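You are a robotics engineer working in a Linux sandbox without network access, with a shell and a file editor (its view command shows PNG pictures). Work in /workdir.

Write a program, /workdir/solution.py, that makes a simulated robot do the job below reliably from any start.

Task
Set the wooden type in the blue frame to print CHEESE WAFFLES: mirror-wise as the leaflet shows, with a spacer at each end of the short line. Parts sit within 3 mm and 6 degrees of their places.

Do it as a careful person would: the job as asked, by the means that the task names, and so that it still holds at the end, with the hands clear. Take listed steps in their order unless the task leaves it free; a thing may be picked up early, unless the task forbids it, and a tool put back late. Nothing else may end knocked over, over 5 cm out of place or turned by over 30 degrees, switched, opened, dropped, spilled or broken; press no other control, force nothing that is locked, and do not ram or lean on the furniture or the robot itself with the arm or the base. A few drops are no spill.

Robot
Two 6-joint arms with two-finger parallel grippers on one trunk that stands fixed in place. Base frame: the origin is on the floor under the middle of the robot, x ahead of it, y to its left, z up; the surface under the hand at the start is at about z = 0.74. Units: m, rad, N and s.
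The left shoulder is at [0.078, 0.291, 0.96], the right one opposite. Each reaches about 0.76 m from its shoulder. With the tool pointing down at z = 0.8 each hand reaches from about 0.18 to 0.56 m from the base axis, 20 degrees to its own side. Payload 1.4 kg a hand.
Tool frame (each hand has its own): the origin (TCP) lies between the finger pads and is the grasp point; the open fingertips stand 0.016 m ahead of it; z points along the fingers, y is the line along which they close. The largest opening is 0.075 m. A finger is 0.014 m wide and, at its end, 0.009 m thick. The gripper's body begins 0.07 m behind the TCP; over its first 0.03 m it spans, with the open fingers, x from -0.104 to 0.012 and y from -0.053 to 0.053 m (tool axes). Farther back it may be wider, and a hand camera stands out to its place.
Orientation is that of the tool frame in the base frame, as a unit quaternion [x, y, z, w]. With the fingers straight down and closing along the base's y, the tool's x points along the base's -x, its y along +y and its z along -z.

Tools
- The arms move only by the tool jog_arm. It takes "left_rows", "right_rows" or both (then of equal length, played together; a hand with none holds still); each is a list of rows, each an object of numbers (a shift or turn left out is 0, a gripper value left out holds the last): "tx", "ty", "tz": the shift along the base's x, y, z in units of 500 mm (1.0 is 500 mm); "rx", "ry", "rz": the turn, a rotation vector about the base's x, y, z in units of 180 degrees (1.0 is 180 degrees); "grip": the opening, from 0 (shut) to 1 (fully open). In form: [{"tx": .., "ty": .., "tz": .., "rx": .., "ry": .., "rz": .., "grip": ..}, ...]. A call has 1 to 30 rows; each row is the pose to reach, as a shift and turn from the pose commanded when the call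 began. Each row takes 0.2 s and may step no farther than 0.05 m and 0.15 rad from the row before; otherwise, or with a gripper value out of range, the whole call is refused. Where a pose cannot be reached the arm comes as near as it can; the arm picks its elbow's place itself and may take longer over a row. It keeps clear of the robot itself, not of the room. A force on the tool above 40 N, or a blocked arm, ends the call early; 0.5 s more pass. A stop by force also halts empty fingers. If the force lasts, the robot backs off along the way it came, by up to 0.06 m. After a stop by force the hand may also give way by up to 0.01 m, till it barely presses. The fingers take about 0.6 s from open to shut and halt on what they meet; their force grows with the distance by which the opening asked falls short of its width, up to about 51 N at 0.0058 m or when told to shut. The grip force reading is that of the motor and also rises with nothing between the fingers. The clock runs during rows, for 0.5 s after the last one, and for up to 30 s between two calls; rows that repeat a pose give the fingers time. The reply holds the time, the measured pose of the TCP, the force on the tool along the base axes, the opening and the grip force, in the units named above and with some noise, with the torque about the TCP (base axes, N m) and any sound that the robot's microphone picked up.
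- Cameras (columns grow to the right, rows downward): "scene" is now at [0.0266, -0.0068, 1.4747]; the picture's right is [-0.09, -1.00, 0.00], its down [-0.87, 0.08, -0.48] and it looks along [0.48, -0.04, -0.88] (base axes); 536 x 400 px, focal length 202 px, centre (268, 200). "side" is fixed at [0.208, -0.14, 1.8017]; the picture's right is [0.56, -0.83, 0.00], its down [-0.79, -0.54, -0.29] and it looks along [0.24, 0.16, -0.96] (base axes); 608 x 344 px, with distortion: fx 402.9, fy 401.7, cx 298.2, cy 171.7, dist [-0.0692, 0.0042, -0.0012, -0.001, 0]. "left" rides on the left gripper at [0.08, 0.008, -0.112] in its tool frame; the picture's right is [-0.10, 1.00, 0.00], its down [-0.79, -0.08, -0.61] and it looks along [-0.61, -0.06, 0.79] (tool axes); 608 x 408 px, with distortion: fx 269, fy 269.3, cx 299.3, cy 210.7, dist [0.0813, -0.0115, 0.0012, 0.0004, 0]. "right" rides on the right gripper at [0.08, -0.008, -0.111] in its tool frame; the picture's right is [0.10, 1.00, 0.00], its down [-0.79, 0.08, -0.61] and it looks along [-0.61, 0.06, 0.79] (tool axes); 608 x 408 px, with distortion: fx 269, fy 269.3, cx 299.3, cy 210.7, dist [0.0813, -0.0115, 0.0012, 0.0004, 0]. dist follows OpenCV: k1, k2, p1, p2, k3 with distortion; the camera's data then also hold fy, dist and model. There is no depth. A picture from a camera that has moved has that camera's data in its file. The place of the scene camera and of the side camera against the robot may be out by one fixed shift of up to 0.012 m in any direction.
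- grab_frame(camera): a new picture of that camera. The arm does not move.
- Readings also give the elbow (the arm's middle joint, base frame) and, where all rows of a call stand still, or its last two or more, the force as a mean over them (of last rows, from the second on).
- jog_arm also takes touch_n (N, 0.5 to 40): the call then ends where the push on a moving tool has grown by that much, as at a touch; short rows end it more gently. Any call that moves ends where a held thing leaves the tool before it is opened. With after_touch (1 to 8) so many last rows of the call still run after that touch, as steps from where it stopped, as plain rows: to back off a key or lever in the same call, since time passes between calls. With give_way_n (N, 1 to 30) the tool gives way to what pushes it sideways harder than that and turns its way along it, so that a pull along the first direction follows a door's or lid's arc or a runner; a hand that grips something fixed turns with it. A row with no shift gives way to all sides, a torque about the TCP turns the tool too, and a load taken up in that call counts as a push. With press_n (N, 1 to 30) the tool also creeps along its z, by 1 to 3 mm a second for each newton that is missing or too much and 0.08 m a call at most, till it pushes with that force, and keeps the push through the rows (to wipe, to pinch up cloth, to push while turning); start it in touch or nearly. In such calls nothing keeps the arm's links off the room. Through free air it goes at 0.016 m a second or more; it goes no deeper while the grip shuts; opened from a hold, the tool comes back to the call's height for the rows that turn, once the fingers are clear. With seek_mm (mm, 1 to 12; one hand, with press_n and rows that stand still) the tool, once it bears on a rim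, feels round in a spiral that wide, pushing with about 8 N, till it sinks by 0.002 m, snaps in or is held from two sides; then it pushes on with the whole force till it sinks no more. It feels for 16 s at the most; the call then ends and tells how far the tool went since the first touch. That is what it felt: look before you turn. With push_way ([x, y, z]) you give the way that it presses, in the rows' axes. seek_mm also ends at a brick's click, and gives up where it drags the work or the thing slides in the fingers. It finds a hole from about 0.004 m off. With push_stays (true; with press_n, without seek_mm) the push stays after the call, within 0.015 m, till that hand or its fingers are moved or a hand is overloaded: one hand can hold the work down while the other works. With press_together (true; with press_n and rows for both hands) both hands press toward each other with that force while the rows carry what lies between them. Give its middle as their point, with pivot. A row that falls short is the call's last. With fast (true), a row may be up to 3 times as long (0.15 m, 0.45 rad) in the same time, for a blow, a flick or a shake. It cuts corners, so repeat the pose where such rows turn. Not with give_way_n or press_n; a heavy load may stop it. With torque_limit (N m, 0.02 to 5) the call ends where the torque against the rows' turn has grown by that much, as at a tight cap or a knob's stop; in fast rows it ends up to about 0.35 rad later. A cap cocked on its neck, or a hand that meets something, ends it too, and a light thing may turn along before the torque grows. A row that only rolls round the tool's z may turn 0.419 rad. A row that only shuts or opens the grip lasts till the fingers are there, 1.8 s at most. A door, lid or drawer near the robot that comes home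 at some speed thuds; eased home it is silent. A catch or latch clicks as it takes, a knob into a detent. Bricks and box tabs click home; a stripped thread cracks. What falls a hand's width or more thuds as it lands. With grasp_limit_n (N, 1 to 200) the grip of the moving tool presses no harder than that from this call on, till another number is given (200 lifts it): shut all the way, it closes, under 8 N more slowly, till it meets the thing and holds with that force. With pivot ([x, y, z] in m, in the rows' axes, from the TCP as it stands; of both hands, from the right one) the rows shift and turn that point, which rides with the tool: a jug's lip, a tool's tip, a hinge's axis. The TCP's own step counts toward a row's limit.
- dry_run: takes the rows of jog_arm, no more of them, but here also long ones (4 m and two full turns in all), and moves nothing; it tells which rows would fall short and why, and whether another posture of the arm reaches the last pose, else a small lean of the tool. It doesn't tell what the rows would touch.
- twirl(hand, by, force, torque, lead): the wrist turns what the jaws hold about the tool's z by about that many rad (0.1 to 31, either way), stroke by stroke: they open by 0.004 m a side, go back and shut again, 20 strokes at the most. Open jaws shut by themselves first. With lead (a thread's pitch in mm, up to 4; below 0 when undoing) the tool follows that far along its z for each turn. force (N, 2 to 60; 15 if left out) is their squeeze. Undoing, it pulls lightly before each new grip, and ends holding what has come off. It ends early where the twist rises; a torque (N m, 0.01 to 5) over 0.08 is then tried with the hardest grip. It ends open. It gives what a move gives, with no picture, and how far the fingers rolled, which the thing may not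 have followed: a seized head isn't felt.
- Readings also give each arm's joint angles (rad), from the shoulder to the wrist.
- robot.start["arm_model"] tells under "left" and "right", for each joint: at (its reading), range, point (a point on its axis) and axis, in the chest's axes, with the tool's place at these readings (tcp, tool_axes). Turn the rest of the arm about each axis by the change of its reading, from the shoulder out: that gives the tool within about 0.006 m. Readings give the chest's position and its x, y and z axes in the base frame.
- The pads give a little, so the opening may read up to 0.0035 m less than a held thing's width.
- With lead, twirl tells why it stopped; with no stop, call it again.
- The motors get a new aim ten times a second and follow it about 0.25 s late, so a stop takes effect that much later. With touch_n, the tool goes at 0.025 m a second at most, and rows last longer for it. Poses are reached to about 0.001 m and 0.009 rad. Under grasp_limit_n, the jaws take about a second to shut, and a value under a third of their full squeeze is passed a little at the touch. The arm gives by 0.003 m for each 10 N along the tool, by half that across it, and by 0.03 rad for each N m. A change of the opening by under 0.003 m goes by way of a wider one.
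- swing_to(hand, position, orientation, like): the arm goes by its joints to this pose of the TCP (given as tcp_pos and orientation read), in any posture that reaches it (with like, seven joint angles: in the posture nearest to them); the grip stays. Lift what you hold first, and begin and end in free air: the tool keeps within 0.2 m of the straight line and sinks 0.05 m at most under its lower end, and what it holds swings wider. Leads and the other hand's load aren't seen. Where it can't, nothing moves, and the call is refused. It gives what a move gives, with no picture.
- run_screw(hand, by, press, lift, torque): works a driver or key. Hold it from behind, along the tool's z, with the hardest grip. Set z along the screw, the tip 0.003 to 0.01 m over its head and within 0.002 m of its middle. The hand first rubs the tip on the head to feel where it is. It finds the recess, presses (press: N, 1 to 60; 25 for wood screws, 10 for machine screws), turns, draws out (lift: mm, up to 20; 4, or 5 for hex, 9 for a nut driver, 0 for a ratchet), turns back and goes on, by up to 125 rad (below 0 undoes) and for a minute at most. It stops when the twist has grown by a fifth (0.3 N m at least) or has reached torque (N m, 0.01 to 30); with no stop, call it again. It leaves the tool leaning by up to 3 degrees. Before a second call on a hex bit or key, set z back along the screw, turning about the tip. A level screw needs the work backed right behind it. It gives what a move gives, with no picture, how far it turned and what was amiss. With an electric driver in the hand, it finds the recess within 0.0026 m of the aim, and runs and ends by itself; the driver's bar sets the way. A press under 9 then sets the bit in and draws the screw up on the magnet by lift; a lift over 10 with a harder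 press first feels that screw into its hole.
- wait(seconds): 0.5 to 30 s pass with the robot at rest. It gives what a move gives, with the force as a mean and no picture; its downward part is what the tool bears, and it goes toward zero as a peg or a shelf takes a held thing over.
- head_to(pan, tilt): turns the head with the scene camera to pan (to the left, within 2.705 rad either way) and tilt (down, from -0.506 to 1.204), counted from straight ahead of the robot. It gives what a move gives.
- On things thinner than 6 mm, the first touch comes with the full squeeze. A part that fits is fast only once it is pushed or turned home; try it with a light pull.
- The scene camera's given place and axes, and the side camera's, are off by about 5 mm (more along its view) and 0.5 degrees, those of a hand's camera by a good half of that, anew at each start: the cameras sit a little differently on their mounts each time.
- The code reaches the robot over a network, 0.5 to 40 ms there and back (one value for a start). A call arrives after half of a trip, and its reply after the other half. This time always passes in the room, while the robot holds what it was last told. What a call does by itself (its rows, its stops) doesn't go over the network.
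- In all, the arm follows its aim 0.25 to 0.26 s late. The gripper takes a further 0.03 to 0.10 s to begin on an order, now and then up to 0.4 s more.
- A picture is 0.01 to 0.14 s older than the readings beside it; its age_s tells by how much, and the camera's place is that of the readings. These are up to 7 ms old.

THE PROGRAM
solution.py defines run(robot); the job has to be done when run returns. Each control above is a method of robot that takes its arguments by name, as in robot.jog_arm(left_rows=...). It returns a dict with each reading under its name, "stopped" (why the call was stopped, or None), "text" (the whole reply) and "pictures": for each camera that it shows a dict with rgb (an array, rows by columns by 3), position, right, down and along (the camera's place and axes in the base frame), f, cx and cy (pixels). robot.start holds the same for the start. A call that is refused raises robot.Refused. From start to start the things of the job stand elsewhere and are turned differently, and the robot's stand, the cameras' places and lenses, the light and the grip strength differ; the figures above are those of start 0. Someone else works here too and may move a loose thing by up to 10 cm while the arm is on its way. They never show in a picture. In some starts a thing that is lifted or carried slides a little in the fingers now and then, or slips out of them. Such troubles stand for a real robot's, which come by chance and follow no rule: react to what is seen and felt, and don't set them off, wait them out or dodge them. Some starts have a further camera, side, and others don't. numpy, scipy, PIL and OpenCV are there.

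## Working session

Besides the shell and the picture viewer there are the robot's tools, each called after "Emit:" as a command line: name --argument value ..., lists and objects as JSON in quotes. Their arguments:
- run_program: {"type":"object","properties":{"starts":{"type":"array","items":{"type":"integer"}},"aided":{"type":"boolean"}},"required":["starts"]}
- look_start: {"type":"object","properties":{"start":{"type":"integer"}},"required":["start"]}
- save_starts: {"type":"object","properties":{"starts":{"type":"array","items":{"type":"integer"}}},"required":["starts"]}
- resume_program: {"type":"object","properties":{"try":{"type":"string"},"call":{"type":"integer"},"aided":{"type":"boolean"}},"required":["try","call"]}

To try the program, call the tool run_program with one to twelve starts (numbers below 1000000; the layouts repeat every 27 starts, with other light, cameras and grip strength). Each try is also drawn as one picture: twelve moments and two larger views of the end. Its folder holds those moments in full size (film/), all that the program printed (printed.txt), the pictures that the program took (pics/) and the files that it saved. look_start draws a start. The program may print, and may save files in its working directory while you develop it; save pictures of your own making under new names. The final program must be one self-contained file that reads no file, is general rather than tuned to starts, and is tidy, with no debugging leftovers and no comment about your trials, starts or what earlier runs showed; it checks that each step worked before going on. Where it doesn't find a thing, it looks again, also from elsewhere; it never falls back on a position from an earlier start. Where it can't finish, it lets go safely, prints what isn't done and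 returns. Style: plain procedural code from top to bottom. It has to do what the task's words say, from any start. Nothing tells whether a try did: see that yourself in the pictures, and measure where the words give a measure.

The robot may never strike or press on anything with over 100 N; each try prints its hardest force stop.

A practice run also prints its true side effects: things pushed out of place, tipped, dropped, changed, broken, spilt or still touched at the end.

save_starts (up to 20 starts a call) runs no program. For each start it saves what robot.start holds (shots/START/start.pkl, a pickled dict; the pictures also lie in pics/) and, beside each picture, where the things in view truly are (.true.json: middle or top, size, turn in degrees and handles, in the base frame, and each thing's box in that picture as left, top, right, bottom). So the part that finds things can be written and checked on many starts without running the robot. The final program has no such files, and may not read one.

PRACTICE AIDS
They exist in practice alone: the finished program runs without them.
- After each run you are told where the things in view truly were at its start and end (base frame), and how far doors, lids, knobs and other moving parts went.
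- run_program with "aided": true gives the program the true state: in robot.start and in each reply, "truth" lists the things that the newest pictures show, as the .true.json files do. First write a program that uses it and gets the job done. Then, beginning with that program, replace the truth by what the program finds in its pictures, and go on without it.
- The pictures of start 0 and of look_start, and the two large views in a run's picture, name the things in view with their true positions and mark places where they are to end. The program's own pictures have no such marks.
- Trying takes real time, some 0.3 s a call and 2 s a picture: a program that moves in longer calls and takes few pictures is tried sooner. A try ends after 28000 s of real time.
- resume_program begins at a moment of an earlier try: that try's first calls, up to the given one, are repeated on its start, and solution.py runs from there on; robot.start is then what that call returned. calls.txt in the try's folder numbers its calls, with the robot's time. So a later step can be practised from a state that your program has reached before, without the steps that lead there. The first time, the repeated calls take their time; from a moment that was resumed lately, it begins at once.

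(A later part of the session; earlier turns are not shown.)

```bash
cd /workdir; cat src/40_pic.py src/50_frame.py
```

```text
# ---------------------------------------------------------------- pictures

# A finger's outline in the tool frame (mm), with y counted from its pad.
FINGER = np.array([(-70, 0, -70), (-29.3, 0, -15), (-6.5, 0, 16.2), (5.4, 0, 16.2), (5.4, 2.7, 16.2),
                   (7, 6.5, -12.9), (8, 12.5, -30), (10, 24, -56), (10, 24, -78), (10, 0, -78)]) * 1e-3


def blur(image, sigma):
    return cv2.GaussianBlur(image, (0, 0), sigma)


def sample(image, where, border=cv2.BORDER_CONSTANT):
    where = where.astype(np.float32)
    return cv2.remap(image, where[..., 0], where[..., 1], cv2.INTER_LINEAR, borderMode=border)


def pixels(pic, points):
    """Where points, given in the camera's axes, show in its picture."""
    depth = np.maximum(points[..., 2], 1e-3)
    x, y = np.clip(points[..., 0] / depth, -1.7, 1.7), np.clip(points[..., 1] / depth, -1.7, 1.7)
    k1, k2, p1, p2, k3 = pic["dist"]
    r = x * x + y * y
    bend = 1 + r * (k1 + r * (k2 + r * k3))
    flat = np.stack([x * bend + 2 * p1 * x * y + p2 * (r + 2 * x * x),
                     y * bend + p1 * (r + 2 * y * y) + 2 * p2 * x * y], -1)
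    return flat * pic["focal"] + pic["centre"]


def project(pic, points):
    return pixels(pic, apply(inv(pic["pose"]), points))


def plane(xs, ys, z):
    """A grid of points on a level plane: x grows with the columns, y with the rows."""
    x, y = np.meshgrid(xs, ys)
    return np.stack([x, y, np.full_like(x, z)], -1)


def make_picture(raw, pose):
    pic = dict(pose=pose, focal=(raw["f"], raw.get("fy", raw["f"])), centre=(raw["cx"], raw["cy"]),
               dist=raw.get("dist", (0, 0, 0, 0, 0)), rgb=np.asarray(raw["rgb"])[..., :3].astype(np.float32))
    pic["free"] = np.ones(pic["rgb"].shape[:2], np.float32)
    return pic


def balance(pic, xs, ys):
    """Scales the colours so that the table, seen at these places, is a middle grey."""
    where = project(pic, plane(xs, ys, TABLE))
    colours = sample(pic["rgb"], where)[sample(pic["free"], where) > 0.99]
    colours = colours[(colours.min(1) > 40) & (colours.max(1) < 245)]
    tint, grey, brightness = np.log(colours / colours[:, 1:2]), np.zeros(3), 128
    for spread in (0.25, 0.12, 0.06):
        near = np.abs(tint - grey).max(1, initial=0) < spread
        if near.sum() > 20:
            grey, brightness = np.median(tint[near], 0), np.median(colours[near, 1])
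    pic["rgb"] = (pic["rgb"] / np.exp(grey) * 128 / brightness).astype(np.float32)


def warmth(rgb):
    """Above zero for wood, near zero for grey, below zero for blue."""
    return (rgb[..., 0] - rgb[..., 2]) / (rgb[..., 0] + rgb[..., 2] + 20)


def hand_picture(arm, raw, gap):
    pic = make_picture(raw, tool_pose(arm) @ arm["mount"])
    for side in (-1, 1):
        finger = (FINGER + (0, gap / 2, 0)) * (1, side, 1)
        cv2.fillPoly(pic["free"], [pixels(pic, apply(inv(arm["mount"]), finger)).astype(np.int32)], 0)
    cv2.rectangle(pic["free"], (85, 296), (525, pic["free"].shape[0]), 0, -1)
    pic["free"] = cv2.erode(pic["free"], np.ones((7, 7), np.uint8))
    return pic


def look(robot, job, arm):
    pic = hand_picture(arm, robot.grab_frame(camera=arm["name"])["pictures"][arm["name"]], arm["gap"])
    x, y = job["frame"][:2, 3]
    balance(pic, x + np.arange(-0.12, 0.24, 0.005), y + np.arange(-0.48, 0.48, 0.005))
    keep("look", arm=arm, job=job, pic=pic)
    return pic


def edge_points(corners, spacing, trim):
    """Rows of (point, direction) along a chain of corners."""
    rows = []
    for a, b in zip(corners, corners[1:]):
        length = np.linalg.norm(b - a)
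        count = int(np.clip(length / spacing, 3, 50))
        for s in np.linspace(min(trim, length / 4), length - min(trim, length / 4), count):
            rows.append(np.r_[a + (b - a) * s / length, (b - a) / length])
    return np.array(rows)


def fit_edges(pic, field, pose, edges, spread, reaches):
    """Moves a body, posed in the camera's axes, till its edges lie where the field falls steeply."""
    x, spread = np.zeros(6), np.array(spread)
    for reach in reaches:
        points = apply(pose @ twist(x), edges[:, :3])
        at = pixels(pic, points)
        along = pixels(pic, apply(pose @ twist(x), edges[:, :3] + 1e-3 * edges[:, 3:])) - at
        along /= np.linalg.norm(along, axis=1, keepdims=True) + 1e-9
        out = along[:, ::-1] * (1, -1)
        span = np.arange(-reach - 2, reach + 2.01, 0.5)
        lines = at[:, None] + span[:, None] * out[:, None]
        profile = sum(sample(field, lines + k * along[:, None], cv2.BORDER_REPLICATE) for k in (-1, 0, 1)) / 3
        fall, span = profile[:, :-4] - profile[:, 4:], span[2:-2]
        peak = np.clip((fall * np.exp(-0.5 * (span / reach)**2)).argmax(1), 2, len(span) - 3)
        a, b, c = (fall[np.arange(len(peak)), peak + k] for k in (-2, 0, 2))
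        offset = span[peak] + np.clip(0.5 * (a - c) / np.minimum(a - 2 * b + c, -1e-6), -1, 1)
        found = at + offset[:, None] * out
        free = sample(pic["free"], np.stack([at + 3 * out, at - 3 * out, found], 1)).min(1)
        in_view = (points[:, 2] > 0.03) & (free > 0.99)
        use = in_view & (b > 6) & (b >= a) & (b >= c)
        if use.sum() < 30:
            return None
        for _ in range(4):
            misses = [((pixels(pic, apply(pose @ twist(x + nudge), edges[use, :3])) - found[use]) * out[use]).sum(1)
                      for nudge in np.eye(7, 6, -1) * 1e-5]
            miss, slopes = misses[0], (np.array(misses[1:]) - misses[0]) / 1e-5
            weighted = slopes / (1 + (6 * miss / reach)**2) / (reach / 3)**2
            information = weighted @ slopes.T + np.diag(spread**-2.0)
            x = x - np.linalg.solve(information, weighted @ miss + x / spread**2)
    return dict(pose=pose @ twist(x), share=(np.abs(miss) < 1).sum() / in_view.sum(), count=use.sum())


# ---------------------------------------------------------------- the frame, the room and the calibration

def rectangle(half, y, way):
    corners = [(-1, -1), (1, -1), (1, 1), (-1, 1), (-1, -1)][::way]
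    return np.array([(sx * half[0], y + sy * half[1], 0) for sx, sy in corners])


OUTER_EDGES = edge_points(rectangle(FRAME_HALF, 0, -1), 0.002, 0.006)
SLOT_EDGES = np.vstack([edge_points(rectangle(SLOT_HALF, y, 1), 0.002, 0.003) for _, y in LINES])


def match_frame(pic, guess, reach, spread):
    """The level pose near a guess at which the frame's shape covers the most blue."""
    cell, half = 0.003, 0.12
    blue = (np.clip((-warmth(pic["rgb"]) - 0.05) / 0.1, 0, 1) * pic["free"]).astype(np.float32)
    span, own = np.arange(-reach - half, reach + half, cell), np.arange(-half, half + 1e-6, cell)
    view = sample(blue, project(pic, plane(guess[0, 3] + span, guess[1, 3] + span, RIM)))
    best = (-np.inf, guess)
    for yaw in heading(guess) + np.arange(-spread, spread + 1e-6, 0.04):
        x, y, _ = np.moveaxis(np.abs(apply(turn(2, -yaw), plane(own, own, 0))), -1, 0)
        slots = (x < SLOT_HALF[0]) & (np.abs(y - LINES[0][1]) < SLOT_HALF[1])
        top = (x < FRAME_HALF[0]) & (y < FRAME_HALF[1]) & ~slots
        template = 2.0 * top - ((x < FRAME_HALF[0] + 0.012) & (y < FRAME_HALF[1] + 0.012))
        scores = cv2.matchTemplate(view, template.astype(np.float32), cv2.TM_CCORR) / top.sum()
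        row, column = np.unravel_index(scores.argmax(), scores.shape)
        if scores.max() > best[0]:
            best = scores.max(), level(guess[0, 3] + span[column] + half, guess[1, 3] + span[row] + half, RIM, yaw)
    return best


def fit_frame(pic, guess, spread, reaches, least=100):
    """Fits the edges of the frame's top, but for those beyond which its equally blue sides show."""
    eye = (inv(guess) @ pic["pose"])[:3, 3]
    sharp = np.cross(OUTER_EDGES[:, 3:], eye - OUTER_EDGES[:, :3])[:, 2] < 0.005
    blue = np.maximum(pic["rgb"][..., 2] - pic["rgb"][..., 0], -10)
    fit = fit_edges(pic, blue, inv(pic["pose"]) @ guess, np.r_[OUTER_EDGES[sharp], SLOT_EDGES], spread, reaches)
    return fit if fit and fit["share"] > 0.65 and fit["count"] > least else None


def match_leaflet(pic, frame):
    """The line along which bare table gives way to white paper: the foot of the leaflet."""
    xs, ys, best = np.arange(0.05, 0.42, 0.003), np.arange(-0.5, 0.5, 0.005), (-np.inf, None)
    for yaw in np.arange(-0.35, 0.351, 0.015):
        axes = level(frame[0, 3], frame[1, 3], TABLE, yaw)
        view = sample(pic["rgb"], project(pic, apply(axes, plane(xs, ys, 0))))
        bright = view.mean(2) + 1
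        bare = cv2.erode(np.float32((np.abs(bright - 112) < 45) & (np.abs(warmth(view)) < 0.12)), np.ones((1, 5)))
        rise = np.clip((bright[:, 6:] / bright[:, 2:-4] - 1.03) / 0.15, 0, 1) * bare[:, :-6]
        scores = cv2.blur(rise, (1, int(2 * LEAFLET_HALF / 0.005)), borderType=cv2.BORDER_CONSTANT)
        scores = blur(scores, 1)
        row, column = np.unravel_index(scores.argmax(), scores.shape)
        if scores.max() > best[0]:
            best = scores.max(), axes @ shift(xs[column + 4], ys[row], 0)
    return best


def see_room(robot, job, pan):
    """Finds the frame, the leaflet, the trays and the table's end with the head's camera."""
    robot.head_to(pan=pan, tilt=0.95)
    raw = robot.grab_frame(camera="scene")["pictures"]["scene"]
    pose = shift(*raw["position"])
    pose[:3, :3] = Rotation.from_matrix(np.array([raw["right"], raw["down"], raw["along"]]).T).as_matrix()
    pic = make_picture(raw, pose)
    balance(pic, np.arange(0.35, 0.7, 0.005), np.arange(-0.45, 0.45, 0.005))
    score, frame = match_frame(pic, level(0.42, 0, RIM, -np.pi / 2), 0.3, np.pi / 2)
    if score < 0.35:
        return False
    fit = fit_frame(pic, frame, (0.004, 0.004, 1e-4, 1e-4, 1e-4, 0.03), (2, 2, 2), 45)
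    frame = levelled(pose @ fit["pose"], RIM) if fit else frame
    xs, ys = frame[0, 3] + np.arange(-0.2, 0.5, 0.005), frame[1, 3] + np.arange(-0.75, 0.68, 0.005)
    view = sample(pic["rgb"], project(pic, plane(xs, ys, TABLE)))

    score, job["leaflet"] = match_leaflet(pic, frame)
    note("leaflet", score)
    if score < 0.25:
        return False
    logs = np.log(blur(view, 1) + 10)
    steps = np.linalg.norm(np.median(logs[2:, 50:] - logs[:-2, 50:], axis=1), axis=1)
    job["wall"] = ys[1:-1][steps[ys[1:-1] < frame[1, 3] - 0.44].argmax()]
    smooth = cv2.medianBlur(np.clip(view, 0, 255).astype(np.uint8), 13).astype(np.float32)
    brown = np.uint8(warmth(smooth) > 0.08)
    boxes = cv2.connectedComponentsWithStats(cv2.morphologyEx(brown, cv2.MORPH_OPEN, np.ones((19, 19)), borderValue=0))[2]
    job["trays"] = [(shift(xs[x:x + wide].mean(), ys[y:y + tall].mean(), TRAY), 0.0025 * np.array((wide, tall)) - 0.003)
                    for x, y, wide, tall, _ in boxes[1:] if abs(ys[y:y + tall].mean() - frame[1, 3]) < 0.36 and x < 45]
    beyond = ys[(ys > frame[1, 3] + 0.46) & brown[:, 20:70].any(1)]
    job["frame"], job["left"] = frame, beyond.min(initial=frame[1, 3] + 0.58) - 0.04
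    note("left", job["left"] - frame[1, 3])
    return True


def viewpoint(arm, point, height, yaw, pitch, roll=0.0):
    """The tool pose whose camera, at this height over a point, sees it clear of the fingers."""
    camera = pointing_down(yaw, pitch, roll) @ arm["mount"]
    ray = camera[:3, :3] @ (0, -0.36, 1)
    camera[:3, 3] = point + ray * height / ray[2]
    return camera @ inv(arm["mount"])


def bearing(arm, point):
    return np.arctan2(point[1] - 0.3 * arm["side"], point[0] - 0.06)


def vantages(robot, job, arm, aims, points, margin):
    """Free tool poses over the aims, and for each of them which of the points its camera sees well."""
    stances = list(itertools.product((0.3, 0.24), (-1.75, -1.3, -0.6, 0, 0.6, 1.3, 1.75), (0.3, 0.05, -0.2), (-0.35, 0, 0.35)))
    poses = np.array([viewpoint(arm, aim, height, bearing(arm, aim) + yaw, pitch, roll)
                      for aim in aims for height, yaw, pitch, roll in stances])
    poses = poses[allowed(job, arm, poses, margin, 0.08) & (poses[:, 2, 3] > RIM + 0.04 + margin)]
    if not len(poses):
        return poses, np.zeros((0, len(points)), bool)
    pic = hand_picture(arm, robot.start["pictures"][arm["name"]], FULL_GAP)
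    free = cv2.erode(pic["free"], np.ones((25, 25), np.uint8), borderValue=0)
    cameras = poses @ arm["mount"]
    rays = points - cameras[:, None, :3, 3]
    length = np.linalg.norm(rays, axis=-1)
    clear = sample(free, pixels(pic, rays @ cameras[:, :3, :3])) > 0.99
    return poses, clear & (length < 0.4) & (-rays[..., 2] > 0.68 * length)


def frame_views(robot, job, arm):
    """Pictures of the frame from postures that differ from one another in every joint."""
    aims = job["frame"][:3, 3] + plane((-0.12, -0.06, 0), arm["side"] * np.array((0, 0.06, 0.12)), 0).reshape(-1, 3)
    poses, seen = vantages(robot, job, arm, aims, apply(job["frame"], SLOT_EDGES[::8, :3]), 0.035)
    share = seen.mean(1)
    postures = inverse(arm["side"], poses[share >= min(0.9, share.max(initial=0) - 0.15)])
    chosen, views, pics = list(postures[:1]), [], []
    while len(chosen) < min(8, len(postures)):
        unlike = np.linalg.norm((postures[:, None] - chosen) * (2, 2, 1.5, 1.5, 1.5, 0.7), axis=2).min(1)
        chosen.append(postures[unlike.argmax()])
    for posture in sorted(chosen, key=lambda q: q[5]):
        if travel(robot, job, arm, posture, FULL_GAP):
            pics.append(look(robot, job, arm))
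            guess = match_frame(pics[-1], job["frame"], 0.12, 0.3)[1]
            fit = fit_frame(pics[-1], guess, [0.03] * 3 + [0.1] * 3, (14, 9, 6, 4, 3, 3))
            if fit:
                views.append(dict(arm=arm, motors=arm["motors"], play=arm["play"], frame=fit["pose"]))
    return views, pics


def fit_fingers(arm, pics):
    """Corrects the camera's place on the hand from where the open fingers show."""
    finger = edge_points(FINGER[1:7], 0.0025, 0.002) + (0, FULL_GAP / 2, 0, 0, 0, 0)
    edges = np.r_[finger, finger * (1, -1, 1, -1, 1, -1)]
    dark = -np.mean([np.minimum(pic["rgb"].mean(2), 110) for pic in pics], 0)
    whole = dict(pics[0], free=np.ones_like(dark))
    fit = fit_edges(whole, dark, inv(arm["mount"]), edges, [0.004] * 3 + [0.001] * 3, (12, 12, 8, 5, 3, 3))
    if fit and fit["share"] > 0.6:
        arm["mount"] = inv(fit["pose"])


def fit_arms(job, views):
    """Finds each arm's joint offsets and sag, and the frame's pose, from the views of the frame."""
    def corrected(arm, x):
        x = x[:15] if arm["side"] > 0 else x[15:30]
        tips = shift(0, 0, TIP)
        return dict(arm, offset=x[:6], sag=SAG + x[6:12],
                    mount=tips @ twist(np.r_[0, 0, 0, x[12:]]) @ inv(tips) @ arm["mount"])

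    def misses(x):
        frame = job["frame"] @ twist(np.r_[x[30:33], 0, 0, x[33]])
        rows = []
        for view in views:
            arm = dict(corrected(view["arm"], x), motors=view["motors"], play=view["play"])
            rows.append(untwist(inv(frame) @ tool_pose(arm) @ arm["mount"] @ view["frame"]))
        return np.array(rows) / (0.001, 0.001, 0.001, 0.004, 0.004, 0.003)

    spread = np.r_[np.tile([0.04] * 6 + [0.008] * 6 + [0.005] * 3, 2), 0.008, 0.007, 0.001, 0.007]
    x = least_squares(lambda x: np.r_[misses(x).ravel(), x / spread], np.zeros(34), x_scale=spread,
                      loss="soft_l1", f_scale=2).x
    worst = np.abs(misses(x)).max(1)
    job["frame"] = job["frame"] @ twist(np.r_[x[30:32], 0, 0, 0, x[33]])
    for arm in job["arms"]:
        arm.update(corrected(arm, x))
    return worst


def calibrate(robot, job):
    views = []
    for arm in job["arms"]:
        own, pics = frame_views(robot, job, arm)
        if len(own) < 4:
            return False
        fit_fingers(arm, pics)
        views += own
    first = job["frame"]
    worst = fit_arms(job, views)
    if apart(job["frame"], first) < 0.045:
        error, sideways = job["frame"] @ inv(first), job["frame"][1, 3] - first[1, 3]
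        job.update(leaflet=error @ job["leaflet"], wall=job["wall"] + sideways, left=job["left"] + sideways,
                   trays=[(error @ pose, half) for pose, half in job["trays"]])
    note("calibrated", len(views), worst.round(1), job["frame"][:3, 3], [(a["offset"] * 1e3).round(1) for a in job["arms"]])
    return True
```

```bash
cd /workdir; cat src/60_parts.py src/70_survey.py; cat exp/devtail.py
```

```text
# ---------------------------------------------------------------- the type

def arc(x, y, wide, tall, first, last, pieces):
    return [(x + wide * np.cos(a), y + tall * np.sin(a)) for a in np.radians(np.linspace(first, last, pieces + 1))]


# The middle lines of the letters' strokes (mm), as they print. O, P and U are spare type.
GLYPHS = {
    "A": [[(-7.1, -9.2), (-0.8, 9.2)], [(0.8, 9.2), (7.1, -9.2)], [(-4, -4.6), (4, -4.6)]],
    "C": [arc(0.7, 0, 6.7, 9.4, 45, 315, 12)],
    "E": [[(5.5, 9.4), (-5.5, 9.4), (-5.5, -9.4), (5.5, -9.4)], [(-5.5, 0), (3.1, 0)]],
    "F": [[(5.5, 9.4), (-5.5, 9.4), (-5.5, -9.4)], [(-5.5, 0), (3.1, 0)]],
    "H": [[(-5.8, 9.4), (-5.8, -9.4)], [(5.8, 9.4), (5.8, -9.4)], [(-5.8, 0), (5.8, 0)]],
    "L": [[(-5.5, 9.4), (-5.5, -9.4), (5.5, -9.4)]],
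    "O": [arc(0, 0, 6.7, 9.4, 0, 360, 16)],
    "P": [[(-5.5, -9.4), (-5.5, 9.4)] + arc(0.6, 4.2, 5.2, 5.2, 90, -90, 7) + [(-5.5, -1)]],
    "S": [arc(0, 4.8, 5.3, 4.6, 35, 255, 7) + arc(0, -4.8, 5.3, 4.6, 75, -145, 7)],
    "U": [[(-6, 9.4)] + arc(0, -3, 6, 6.4, 180, 360, 7) + [(6, 9.4)]],
    "W": [[(-7.8, 9.2), (-4.3, -9.2)], [(-3.9, -9.2), (0, 7), (3.9, -9.2)], [(4.3, -9.2), (7.8, 9.2)]],
}
EITHER_WAY = "HS_"
FACES = [(1, 3, 7, 5), (0, 2, 6, 4), (2, 3, 7, 6), (0, 1, 5, 4), (4, 5, 7, 6), (0, 1, 3, 2)]
NORMALS = np.array([(1, 0, 0), (-1, 0, 0), (0, 1, 0), (0, -1, 0), (0, 0, 1), (0, 0, -1)])
FINE = 4


def make_shape(size, lines):
    """A part's corners, and its mirrored letter as a set of prisms."""
    corners = np.array([(x, y, z) for z in (0, 1) for y in (-0.5, 0.5) for x in (-0.5, 0.5)]) * size
    prisms, stretch = [], 1.17
    for line in lines:
        points = np.array(line) * (-1e-3, 1e-3 / stretch)
            along = (b - a) / np.linalg.norm(b - a) * 0.00165
            across, cap = along[::-1] * (-1, 1), along * (1 if np.linalg.norm(b - a) > 0.005 else 0.3)
            quad = np.array([a - cap + across, b + cap + across, b + cap - across, a - cap - across]) * (1, stretch)
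            prisms.append([(x, y, z) for z in (size[2], size[2] + RELIEF) for x, y in quad])
    return dict(size=size, height=size[2] + RELIEF * len(lines[:1]), corners=corners,
                letter=np.array(prisms).reshape(-1, 8, 3))


SHAPES = {"_": make_shape(SPACER, []), **{kind: make_shape(BLOCK, lines) for kind, lines in GLYPHS.items()}}


def blot(polygons, yaw):
    """Polygons, turned by yaw, drawn on a 37 x 37 grid of millimetres."""
    image = np.zeros((37 * FINE, 37 * FINE), np.float32)
    for polygon in polygons:
        at = (apply(turn(2, yaw), polygon)[:, :2] * 1000 + 18.5) * FINE - 0.5
        cv2.fillConvexPoly(image, np.round(at * 16).astype(np.int32), 1, shift=4)
    return cv2.resize(image, (37, 37), interpolation=cv2.INTER_AREA)


YAWS = np.radians(np.arange(0, 360, 6))


def box_masks(x, y, wide, tall):
    """A rectangle (mm) at every yaw, as weights that take the mean over it."""
    corners = [((x + sx * wide / 2) / 1000, (y + sy * tall / 2) / 1000, 0) for sx, sy in ((1, 1), (-1, 1), (-1, -1), (1, -1))]
    masks = np.array([blot([corners], yaw).ravel() for yaw in YAWS])
    return masks / masks.sum(1, keepdims=True)


FACE = box_masks(0, 0, 19.5, 25)
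INK = np.array([[blur(blot(SHAPES[kind]["letter"][:, 4:], yaw), 0.7).ravel() for yaw in YAWS] for kind in GLYPHS])
INK_MEAN = (INK * FACE).sum(-1, keepdims=True)
INK_FILTERS = (INK_MEAN - INK) * FACE / np.sqrt(((INK - INK_MEAN)**2 * FACE).sum(-1, keepdims=True))
SPACER_FACE = plane(np.linspace(-0.003, 0.003, 3), np.linspace(-0.011, 0.011, 8), SPACER[2]).reshape(-1, 3)
SPACER_TOP = box_masks(0, 0, 7.5, 24)[:30]
SPACER_STEPS = np.array(
    [box_masks(3.3 * s, 0, 2, 22) - box_masks(7.7 * s, 0, 2, 22) for s in (1, -1)]
    + [box_masks(0, 11.6 * s, 7, 2) - box_masks(0, 16.4 * s, 7, 2) for s in (1, -1)]
    + [box_masks(7.7 * s, 0, 2, 22) - box_masks(12 * s, 0, 2, 22) for s in (1, -1)])[:, :30]


def woody(rgb):
    return (warmth(rgb) > 0.1) & (rgb[..., 1] > 0.68 * rgb[..., 0]) & (rgb[..., 0] > 55)


def patches_at(image, likely):
    """The 37 x 37 patches around every other likely pixel, in batches."""
    chequer = np.indices(likely.shape).sum(0) % 2 == 0
    rows, columns = np.nonzero((likely & chequer)[18:-18, 18:-18])
    windows = np.lib.stride_tricks.sliding_window_view(np.ascontiguousarray(image), (37, 37))
    for first in range(0, len(rows), 2000):
        r, c = rows[first:first + 2000], columns[first:first + 2000]
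        yield r + 18, c + 18, windows[r, c].reshape(len(r), -1)


def letter_hits(view, usable, least=0.81):
    hits = []
    for rows, columns, patches in patches_at(view[..., 0], usable & (cv2.blur(np.float32(woody(view)), (19, 19)) > 0.2)):
        deviation = np.sqrt(np.maximum(patches**2 @ FACE.T - (patches @ FACE.T)**2, 0) + 60)
        scores = (patches @ INK_FILTERS.reshape(-1, 37 * 37).T).reshape(len(rows), -1, len(YAWS)) / deviation[:, None]
        for i in np.flatnonzero(scores.max((1, 2)) > least):
            kind, yaw = np.unravel_index(scores[i].argmax(), scores[i].shape)
            colours = view[rows[i] - 18:rows[i] + 19, columns[i] - 18:columns[i] + 19].reshape(-1, 3)
            ink, wood = (np.average(colours, 0, FACE[yaw] * part) for part in (INK[kind, yaw] > 0.7, INK[kind, yaw] < 0.1))
            if woody(wood) and warmth(wood) > 0.17 and ink[0] < 0.75 * wood[0]:
                hits.append((scores[i].max(), list(GLYPHS)[kind], columns[i], rows[i], YAWS[yaw]))
    return hits


def spacer_hits(view, usable):
    """A spacer's top is an even, grey or white rectangle, brighter than what borders it on all four sides."""
    bright, hits = np.log(view[..., 0] + 0.3 * view[..., 2] + 20), []
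    ridge = cv2.morphologyEx(blur(bright, 1.5), cv2.MORPH_TOPHAT, np.ones((19, 19), np.uint8))
    plain = (np.abs(warmth(blur(view, 2))) < 0.11) & (view[..., 0] > 95)
    for rows, columns, patches in patches_at(bright, usable & plain & (cv2.erode(ridge, np.ones((5, 5))) > 0.04)):
        steps = (patches @ SPACER_STEPS.reshape(-1, 37 * 37).T).reshape(len(rows), 6, -1)
        steps = np.minimum(steps[:, :4].min(1), 1.5 * (steps[:, :2] - steps[:, 4:]).min(1))
        uneven = np.sqrt(np.maximum(patches**2 @ SPACER_TOP.T - (patches @ SPACER_TOP.T)**2, 0))
        scores = steps / (np.abs(steps) + uneven + 0.015)
        hits += [(scores[i].max(), "_", columns[i], rows[i], YAWS[scores[i].argmax()])
                 for i in np.flatnonzero(scores.max(1) > 0.62)]
    return hits


def read_parts(job, pic, centre, half):
    """The loose, upright parts that a picture shows around a centre."""
    xs, ys = (np.arange(c - h, c + h, 0.001) for c, h in zip(centre, half))
    points = plane(xs, ys, RIM + 0.002)
    where, eye = project(pic, points), pic["pose"][:3, 3]
    view = sample(pic["rgb"], where)
    usable = (cv2.blur(sample(pic["free"], where), (25, 25)) > 0.96) & on_table(job, points)
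    usable &= np.hypot(*np.meshgrid(xs - eye[0], ys - eye[1])) < max(1.25 * (eye[2] - RIM), 0.17)
    usable &= outside(job["frame"], FRAME_HALF, points) > 0.003
    against_table = on_table(job, eye + (points - eye) * (eye[2] - TABLE) / (eye[2] - RIM))
    hits, parts = sorted(spacer_hits(view, usable & against_table)) + sorted(letter_hits(view, usable)), []
    for score, kind, column, row, yaw in hits[::-1]:
        top = points[row, column]
        if all(np.linalg.norm(top - part["top"]) > 0.021 for part in parts):
            doubt = np.interp(score, (0.66, 0.7, 0.85), (15, 0.6, 0))
            parts.append(dict(kind=kind, score=score, doubt=doubt, top=top, yaw=yaw))
    for part in parts:
        floor = floor_under(job, part["top"])
        ray = part.pop("top") - eye
        top = eye + ray * (floor + SHAPES[part["kind"]]["height"] - eye[2]) / ray[2]
        part["pose"] = level(top[0], top[1], floor, part.pop("yaw"))
    return parts


def floor_under(job, point):
    return TRAY if any(outside(*tray, point) < -0.002 for tray in job["trays"]) else TABLE


def draw(pic, shape, pose, box):
    """Numbers the part's faces, its letter's flanks and its letter's top, FINE times finer than the picture."""
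    left, top, width, height = box
    labels = np.zeros((height * FINE, width * FINE), np.uint8)
    corners, prisms = (np.round(((pixels(pic, apply(pose, shape[key])) - (left, top) + 0.5) * FINE - 0.5) * 16)
                       .astype(np.int32) for key in ("corners", "letter"))
    eye = inv(pose)[:3, 3]
    for index, face in enumerate(FACES):
        if (eye - shape["corners"][face[0]]) @ NORMALS[index] > 0:
            cv2.fillConvexPoly(labels, corners[list(face)], index + 1, shift=4)
    if eye[2] > shape["size"][2]:
        for prism in prisms:
            cv2.fillConvexPoly(labels, cv2.convexHull(prism), 7, shift=4)
        for prism in prisms:
            cv2.fillConvexPoly(labels, prism[4:], 8, shift=4)
    return labels


def shrink(image, sigma):
    return blur(cv2.resize(image, None, fx=1 / FINE, fy=1 / FINE, interpolation=cv2.INTER_AREA), sigma)


def compare(pic, shape, pose, soft):
    """Colours a drawing of the part from the picture, and tells what the drawing leaves unexplained."""
    at, pad = pixels(pic, apply(pose, shape["corners"])), int(8 + 3 * soft)
    low = np.maximum(np.floor(at.min(0)).astype(int) - pad, 0)
    high = np.minimum(np.ceil(at.max(0)).astype(int) + pad, pic["free"].shape[::-1])
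    if (high - low).min() < 2 * pad or (high - low).max() > 260:
        return None
    box, cut = (*low, *(high - low)), np.s_[low[1]:high[1], low[0]:high[0]]
    image, sigma = blur(pic["rgb"][cut], max(soft, 0.1)), np.hypot(soft, 0.6)
    labels = draw(pic, shape, pose, box)
    shown = 1 + np.flatnonzero(np.bincount(labels.ravel())[1:] > 20)
    if not len(shown):
        return None
    cover = np.stack([shrink(np.float32(labels == label), sigma) for label in shown], -1)
    inside = cover.sum(-1)
    if (inside * pic["free"][cut]).sum() < 0.4 * inside.sum():
        return None
    outside = np.float32(blur(inside, 1 + soft / 2) < 0.03) + np.float32(1e-6)
    ground = blur(image * outside[..., None], 2.5 + soft) / blur(outside, 2.5 + soft)[..., None]
    weight = ((blur(inside, 1) > 0.03) * pic["free"][cut]).ravel()
    flat = cover.reshape(inside.size, -1)
    slopes = [(flat * (ramp[:, None] - ramp @ flat / flat.sum(0)))[:, shown < 7]
              for ramp in np.indices(inside.shape).reshape(2, -1) / 30]
    basis, target = np.hstack([flat] + slopes), (image - ground * (1 - inside)[..., None]).reshape(-1, 3)
    damping = np.diag(np.r_[np.full(len(shown), 0.01), np.full(basis.shape[1] - len(shown), 0.5)])
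    colours = np.linalg.solve((basis.T * weight) @ basis + damping, (basis.T * weight) @ target)
    palette = np.zeros((256, 1, 4), np.float32)
    palette[shown, 0] = np.c_[colours[:len(shown)], np.ones(len(shown))]

    def paint(other):
        painted = shrink(cv2.LUT(cv2.merge([draw(pic, shape, other, box)] * 4), palette), sigma)
        return (painted[..., :3] + ground * (1 - painted[..., 3:])).reshape(-1, 3)

    return dict(miss=target - basis @ colours, weight=weight, paint=paint, palette=palette[:9, 0, :3],
                bare=(image - ground).reshape(-1, 3))


def fit_part(pic, kind, guess, spread, softs=(2, 1.2, 0.6, 0, 0)):
    """Moves a part from a guessed pose till its drawing matches the picture. The spread says how far
    it may be off, along and about its own axes."""
    shape, x, spread = SHAPES[kind], np.zeros(6), np.array(spread)
    top = shift(0, 0, shape["size"][2])
    start = inv(pic["pose"]) @ guess @ top
    nudges = np.diag(np.repeat((0.002, 0.1), 3) * start[2, 3])
    for soft in softs:
        match = compare(pic, shape, start @ twist(x) @ inv(top), soft)
        if match is None:
            return None
        slopes = np.stack([(match["paint"](start @ twist(x + nudge) @ inv(top))
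                            - match["paint"](start @ twist(x - nudge) @ inv(top))) / (2 * nudge.sum())
                           for nudge in nudges], -1)
        error, weight = (match["miss"]**2).sum(1), match["weight"]
        noise = 6 * max(np.median(error[weight > 0]), 12)
        weighted = (slopes * (weight / (noise + error) / (1 + soft**2))[:, None, None]).reshape(-1, 6)
        information = weighted.T @ slopes.reshape(-1, 6) + np.diag(spread**-2.0)
        x = x + np.linalg.solve(information, weighted.T @ match["miss"].ravel() - x / spread**2)
    explained = 1 - error @ weight / ((match["bare"]**2).sum(1) @ weight + 1)
    return dict(pose=pic["pose"] @ start @ twist(x) @ inv(top), explained=explained, palette=match["palette"])


def metal_share(pic, points):
    """The share of each set of points, along the last axis but one, that shows as bare metal."""
    colours = sample(pic["rgb"], project(pic, points))
    return ((np.abs(warmth(colours) - 0.03) < 0.13) & (colours[..., 1] > 45)).mean(-1)


def match_spacer(pic, expected):
    """The pose near an expected one at which a spacer's metal top and visible edges show best, and how well."""
    corners, eye = SHAPES["_"]["corners"], (inv(expected) @ pic["pose"])[:3, 3]
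    towards = [(eye - corners[face[0]]) @ normal / np.linalg.norm(eye) for face, normal in zip(FACES, NORMALS)]
    pairs = sorted({tuple(sorted(pair)) for face, share in zip(FACES, towards) if share > 0.25
                    for pair in zip(face, face[1:] + face[:1])})
    points = np.array([np.linspace(corners[a], corners[b], 10)[1:-1] for a, b in pairs])
    on_top = np.array([a >= 4 for a, _ in pairs])
    bright = blur(np.log(pic["rgb"].mean(2) + 20), 0.7)
    slopes = np.dstack(np.gradient(bright)[::-1]) * pic["free"][..., None]
    span, best = np.arange(-0.012, 0.0121, 0.0005), (0, expected)
    shifts = plane(span, span, 0).reshape(-1, 1, 3)
    for yaw in np.arange(-0.32, 0.321, 0.04):
        at = project(pic, apply(expected, shifts[:, None] + apply(turn(2, yaw), points)))
        along = at[len(at) // 2, :, -1] - at[len(at) // 2, :, 0]
        length = np.linalg.norm(along, axis=1)
        across, weights = along[:, ::-1] * (1, -1) / length[:, None], length**0.5 * (0.5 + 0.5 * on_top)
        steps = np.abs((sample(slopes, at.reshape(len(at), -1, 2)).reshape(at.shape).mean(2) * across).sum(-1))
        scores = np.exp(np.log(steps / (steps + 0.02) + 0.05) @ weights / weights.sum())
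        scores *= metal_share(pic, apply(expected, shifts + apply(turn(2, yaw), SPACER_FACE)))**2
        if scores.max() > best[0]:
            best = scores.max(), expected @ level(*shifts[scores.argmax(), 0], yaw)
    return best


def pinpoint(pic, kind, expected):
    """Measures a part that should stand within a centimetre of a pose; None if it does not show there."""
    if kind == "_":
        score, pose = match_spacer(pic, shift(0, 0, -0.002) @ expected)
        note("  pinpoint", round(score, 2), (step(pose, expected)[[0, 1, 2, 5]] * 1e3).round())
        return pose if score > 0.62 else None
    span, hits = np.arange(-32, 33) / 1000, []
    for z in (-0.006, 0, 0.005):
        view = sample(pic["rgb"], project(pic, apply(expected, plane(span, span, SHAPES[kind]["height"] + z))))
        hits += [hit + (z,) for hit in letter_hits(view, np.ones(view.shape[:2], bool), 0.72)]
    if not hits or max(hits)[1] != kind:
        return None
    _, _, column, row, yaw, z = max(hits)
    yaw = max(yaw + np.array(ways_round(kind)), key=np.cos)
    fit = fit_part(pic, kind, expected @ level(span[column], span[row], z, yaw), (0.004, 0.004, 0.003, 0.005, 0.005, 0.1))
    note("  pinpoint", fit and round(fit["explained"], 2), fit and (step(fit["pose"], expected)[[0, 1, 2, 5]] * 1e3).round())
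    if fit is None or fit["explained"] < 0.6:
        return None
    bevel = 0.007 * (pic["pose"] - fit["pose"])[:3, 3]
    return level(*fit["pose"][:3, 3] + bevel, heading(fit["pose"]))


def hide(pic, kind, pose):
    """A copy of the picture with a part masked out."""
    cover = np.zeros(pic["free"].shape, np.uint8)
    corners = project(pic, apply(pose, SHAPES[kind]["corners"] * (1, 1, 1.07)))
    cv2.fillConvexPoly(cover, cv2.convexHull(corners.astype(np.int32)), 1)
    return dict(pic, free=pic["free"] * (1 - cv2.dilate(cover, np.ones((5, 5), np.uint8))))

# ---------------------------------------------------------------- finding the parts

def on_table(job, points):
    """Whether points lie where loose parts can be: on the table, outside the leaflet."""
    behind, along, _ = np.moveaxis(apply(inv(job["leaflet"]), points), -1, 0)
    x, y = points[..., 0] - job["frame"][0, 3], points[..., 1]
    return (((behind < -0.008) | (np.abs(along) > LEAFLET_HALF + 0.3 * behind))
            & (x > -0.19) & (x < 0.36) & (y > job["wall"] + 0.02) & (y < job["left"] + 0.02))


def covering_views(robot, job, arm, cells, times):
    """A few tool poses from which the camera sees each of the cells so many times, nearly from above."""
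    aims = job["dice"].permutation(cells)[:30]
    poses, seen = vantages(robot, job, arm, aims, cells, 0.025)
    eyes = (poses @ arm["mount"])[:, :3, 3]
    need, chosen = np.full(len(cells), float(times)), []
    while len(poses) and len(chosen) < 10:
        gains = seen @ need**2
        best = gains.argmax()
        if gains[best] <= 0.015 * len(cells) * times:
            break
        chosen.append(poses[best])
        need = np.maximum(need - seen[best], 0)
        seen[np.linalg.norm(eyes - eyes[best], axis=1) < 0.05] = False
    return sorted(chosen, key=lambda pose: inverse(arm["side"], pose)[5])


def merge(parts, new):
    """Enters a sighting in a list of parts, in place of a poorer sighting of the same thing."""
    same = [part for part in parts if apart(part["pose"], new["pose"]) < (0.032 if part["kind"] == new["kind"] else 0.019)]
    if all(part["score"] + (part["kind"] != "_") < new["score"] + (new["kind"] != "_") for part in same):
        parts[:] = [part for part in parts if not any(part is other for other in same)] + [new]


def search(robot, job, centre, half, times):
    """Maps the parts within a rectangle anew, with the cameras of both hands."""
    def inside(points):
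        return (np.abs(points[..., :2] - centre) < half).all(-1)

    cells = plane(job["frame"][0, 3] + np.arange(-0.16, 0.36, 0.02), np.arange(-0.8, 0.7, 0.02), RIM).reshape(-1, 3)
    cells, found = cells[on_table(job, cells) & inside(cells)], []
    for arm in sorted(job["arms"], key=lambda arm: arm["parked"]):
        own = cells[cells[:, 1] * arm["side"] >= 0]
        for pose in covering_views(robot, job, arm, own, times) if len(own) else ():
            if go(robot, job, arm, pose, FULL_GAP):
                for part in read_parts(job, look(robot, job, arm), centre, np.add(half, 0.04)):
                    merge(found, part)
    for part in job["parts"]:
        if not inside(part["pose"][:3, 3]):
            merge(found, dict(part, score=0.5))
    job["parts"] = found
    note("map", " ".join(f"{p['kind']}{p['score']:.2f}" for p in found if p["score"] != 0.5))
    keep("map", job=job)


def survey(robot, job, beyond=0.0):
    search(robot, job, job["frame"][:2, 3] + (0.07, 0), np.add((0.22, 0.48), beyond), 2)


def notice(job, pic, centre):
    """Brings the map up to date around a place, and returns the parts that were seen there."""
    seen = read_parts(job, pic, centre, (0.1, 0.1))
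    for part in seen:
        merge(job["parts"], dict(part, score=part["score"] + 0.3))
    return seen


# ---- development harness
import copy as _copy, pickle as _pickle, time as _time, os as _os, traceback as _tb
np.set_printoptions(precision=4, suppress=True, linewidth=220, legacy='1.25')
_LOG, _KEPT, _CLOCK = [], [], [0, 0.0]
_NOTES = open('notes.txt', 'w')
def note(*a):
    print(f"[{_CLOCK[0]} {_CLOCK[1]:.0f}s]", *[round(float(x), 4) if isinstance(x, (float, np.floating)) else x for x in a], flush=True, file=_NOTES)
def keep(tag, **k):
    if 'pic' in k: k['pic'] = {a: b for a, b in k['pic'].items() if a not in ('rgb', 'free')}
    if 'job' in k: k['job'] = {a: b for a, b in k['job'].items() if a not in ('ground', 'off_trays', 'arms', 'dice')}
    _KEPT.append(dict(_copy.deepcopy(k), tag=tag, call=_CLOCK[0]))
class _Rec:
    def __init__(s, r): s.r = r; s.start = r.start; s.Refused = r.Refused
    def __getattr__(s, n):
        def f(**k):
            _CLOCK[0] += 1
            try: out = getattr(s.r, n)(**k)
            except s.Refused as e:
                _LOG.append((n, k, str(e))); note('REFUSED', n, e); raise
            _CLOCK[1] = out.get('time_s', _CLOCK[1])
            _LOG.append((n, k, dict({a: b for a, b in out.items() if a != 'text'}, pictures={c: {a: b for a, b in p.items() if a != 'rgb'} for c, p in out.get('pictures', {}).items()})))
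            if out.get('stopped'): note('STOPPED', n, out['stopped'])
            return out
        return f
_run = run
def run(robot):
    t = _time.process_time()
    try: _run(_Rec(robot))
    finally:
        note('cpu', _time.process_time() - t)
        if not _os.environ.get('REPLAY'): _pickle.dump(dict(start=robot.start, log=_LOG, kept=_KEPT), open('log.pkl', 'wb'))
```

```bash
cd /workdir; grep -n "PLAN\|DROP\|BAD\|NOT\|not seen\|map\|put \|PROOF\|tamp\|blocked\|STOP" runs/017_start69/notes.txt | cut -c1-220 | sed -n 1,140p
```

```text
4:[72 126s] map L0.91 S0.91 _0.91 S0.94 C0.91 H0.87 E0.90 P0.92 F0.95 F0.92 E0.91 E0.94 E0.95 A0.96 W0.90 O0.95 _0.93 U0.91
5:[72 126s] PLAN _ right True 0.0 [0. 0.] 0.0 [ 0.3934 -0.264 ]
22:[98 174s] PLAN C right True 0.5191 [0. 0.] 0.0315 [ 0.4707 -0.2647]
39:[122 216s] PLAN H right True 0.294 [-24.   0.] 0.294 [ 0.5763 -0.2787]
54:[144 255s] PLAN E right True 0.9578 [9. 0.] 0.244 [ 0.4487 -0.3355]
69:[166 297s] PLAN E left False 1.4787 [0. 0.] 0.0 [0.4619 0.1223]
74:[178 325s]   put [ 1.  -1.2  3.8 -6.3 -6.5  2.4] [0.4517 0.0919 0.745 ]
75:[181 329s] PLAN E right True 0.4019 [-24.   0.] 0.294 [0.4506 0.0933]
92:[206 376s] PLAN S right False 2.8224 [-39.   0.] 0.576 [ 0.6575 -0.1113]
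99:[221 408s]   put [ 2.  -1.   0.6  0.   2.   1.5] [ 0.4954 -0.2664  0.74  ]
100:[224 411s] PLAN S right True 0.294 [-24.   0.] 0.294 [ 0.4935 -0.2654]
115:[246 451s] PLAN E left False 1.5983 [0. 0.] 0.0 [0.4639 0.2096]
120:[258 478s]   put [-1.7 -0.9  0.6 -1.6  2.4 -0.2] [0.4505 0.0935 0.745 ]
121:[261 483s] PLAN E right True 0.5393 [-24.   0.] 0.294 [0.4523 0.0944]
137:[285 528s] PLAN _ left False 2.685 [0. 0.] 0.0 [0.5638 0.2213]
145:[300 554s]   put [ 1.7 -1.6 -0.4 -6.7 -1.9  2.4] [0.4508 0.0944 0.745 ]
146:[303 558s] PLAN _ right True 1.2459 [-24.   0.] 0.5829 [0.4491 0.0962]
161:[326 604s] PLAN W left False 1.6133 [-11.   0.] 0.14 [0.497  0.0633]
166:[338 629s]   put [  3.3  -1.8  -0.3  -4.8 -10.3   0. ] [0.4506 0.0943 0.745 ]
167:[341 633s] PLAN W right True 0.4375 [-24.   0.] 0.294 [0.4469 0.0962]
182:[364 676s] PLAN A left False 1.0954 [0. 0.] 0.1 [0.4424 0.036 ]
190:[379 705s]   put [  4.   -4.1   1.  -14.7 -16.7   0.6] [0.4512 0.019  0.745 ]
191:[382 709s] PLAN A right True 0.1362 [0. 0.] 0.0315 [0.4467 0.0235]
207:[406 754s] PLAN F right True 0.0315 [0. 0.] 0.0315 [ 0.3752 -0.0556]
222:[427 791s]   NOT IN
234:[443 820s] NOT SEATED
237:[453 839s]   put [  6.2  -0.5  -0.1  -0.8 -17.2  -4.4] [ 0.4377 -0.2695  0.74  ]
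238:[456 844s] PLAN F right True 1.246 [-16.   0.] 0.196 [ 0.431 -0.269]
256:[482 892s] NOT SEATED
260:[493 913s]   put [  2.7   0.1   0.9  -0.1 -11.7  -0.6] [ 0.4975 -0.2702  0.74  ]
261:[496 917s] PLAN F right True 1.869 [-24.   0.] 0.294 [ 0.4944 -0.2702]
277:[520 961s] NOT SEATED
280:[530 981s]   put [  2.6  -0.8  -0.9   1.  -10.3  -2.5] [ 0.4969 -0.2697  0.74  ]
281:[533 984s] PLAN F right True 2.9487 [0. 0.] 0.0315 [ 0.494  -0.2689]
297:[557 1034s] NOT SEATED
302:[570 1059s]   put [ 3.4 -0.9  1.6 -6.3 -4.9 -1.6] [ 0.4983 -0.2696  0.74  ]
303:[573 1062s] PLAN F right True 3.6367 [0. 0.] 0.0315 [ 0.4947 -0.2685]
322:[600 1112s] NOT SEATED
325:[610 1132s]   put [ 2.2  1.  -1.6  3.  -8.3  1.8] [ 0.4977 -0.268   0.74  ]
326:[613 1135s] PLAN F right True 4.2232 [17.  0.] 0.4706 [ 0.4953 -0.2691]
342:[637 1184s] NOT SEATED
345:[647 1204s]   put [  2.2  -0.7   1.3  -8.8 -14.7   1.3] [ 0.4992 -0.2689  0.74  ]
346:[650 1208s] PLAN F right True 4.621 [-16.   0.] 0.196 [ 0.4965 -0.268 ]
364:[676 1256s] NOT SEATED
368:[687 1274s]   put [  1.7   0.3  -0.8   7.2 -11.1   1.6] [ 0.499  -0.2695  0.74  ]
369:[690 1279s] PLAN F right True 5.2516 [-24.   0.] 0.294 [ 0.4969 -0.27  ]
386:[715 1324s] NOT SEATED
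390:[726 1341s]   put [  2.1   2.1  -0.2   2.3 -11.8   8.2] [ 0.4976 -0.2689  0.74  ]
391:[729 1346s] PLAN F right True 6.026 [17.  0.] 0.4706 [ 0.4952 -0.271 ]
407:[753 1393s] NOT SEATED
410:[763 1410s]   put [ 0.7 -0.8 -0.9  0.5 -1.3  3.1] [ 0.4989 -0.2687  0.74  ]
411:[766 1415s] PLAN F right True 6.6374 [17.  0.] 0.4706 [ 0.4981 -0.268 ]
427:[790 1457s] NOT SEATED
430:[800 1478s]   put [ 2.2 -0.1 -1.   6.9 -8.2 -1.7] [ 0.4845 -0.3734  0.745 ]
431:[803 1482s] PLAN F right True 7.1402 [17.  0.] 0.4706 [ 0.482  -0.3735]
447:[827 1529s] NOT SEATED
451:[838 1549s]   put [ 2.2  1.   3.6  6.6 -8.3  2.9] [ 0.4819 -0.3743  0.745 ]
452:[841 1553s] PLAN F right True 7.8315 [0. 0.] 0.0315 [ 0.4795 -0.3755]
468:[865 1599s] NOT SEATED
471:[875 1620s]   put [  3.3  -1.8   0.7  -5.5 -12.1   0. ] [ 0.4833 -0.3735  0.745 ]
472:[878 1623s] PLAN F right True 8.4141 [0. 0.] 0.0315 [ 0.4797 -0.3715]
474:[880 1630s] PLAN F right True 8.521 [-16.   0.] 0.196 [ 0.4806 -0.3543]
490:[904 1680s] NOT SEATED
493:[914 1700s]   put [ 1.3 -1.4 -0.1 -2.4 -5.3  3.1] [ 0.4971 -0.404   0.745 ]
504:[919 1708s] PROOF [-0.1 -0.4 -0.2  0.   0.2  0.   0.   0.  -0.4  nan]
515:[921 1710s] PROOF [-0.1 -0.4 -0.2  0.   0.2  0.2  0.2  0.5 -0.4  nan]
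526:[923 1712s] PROOF [ 0.1 -0.4 -0.2  0.   0.   0.   0.  -0.3 -0.2  nan]
537:[925 1713s] PROOF [-0.1 -0.4 -0.2  0.   0.   0.   0.   0.1 -0.4  nan]
```

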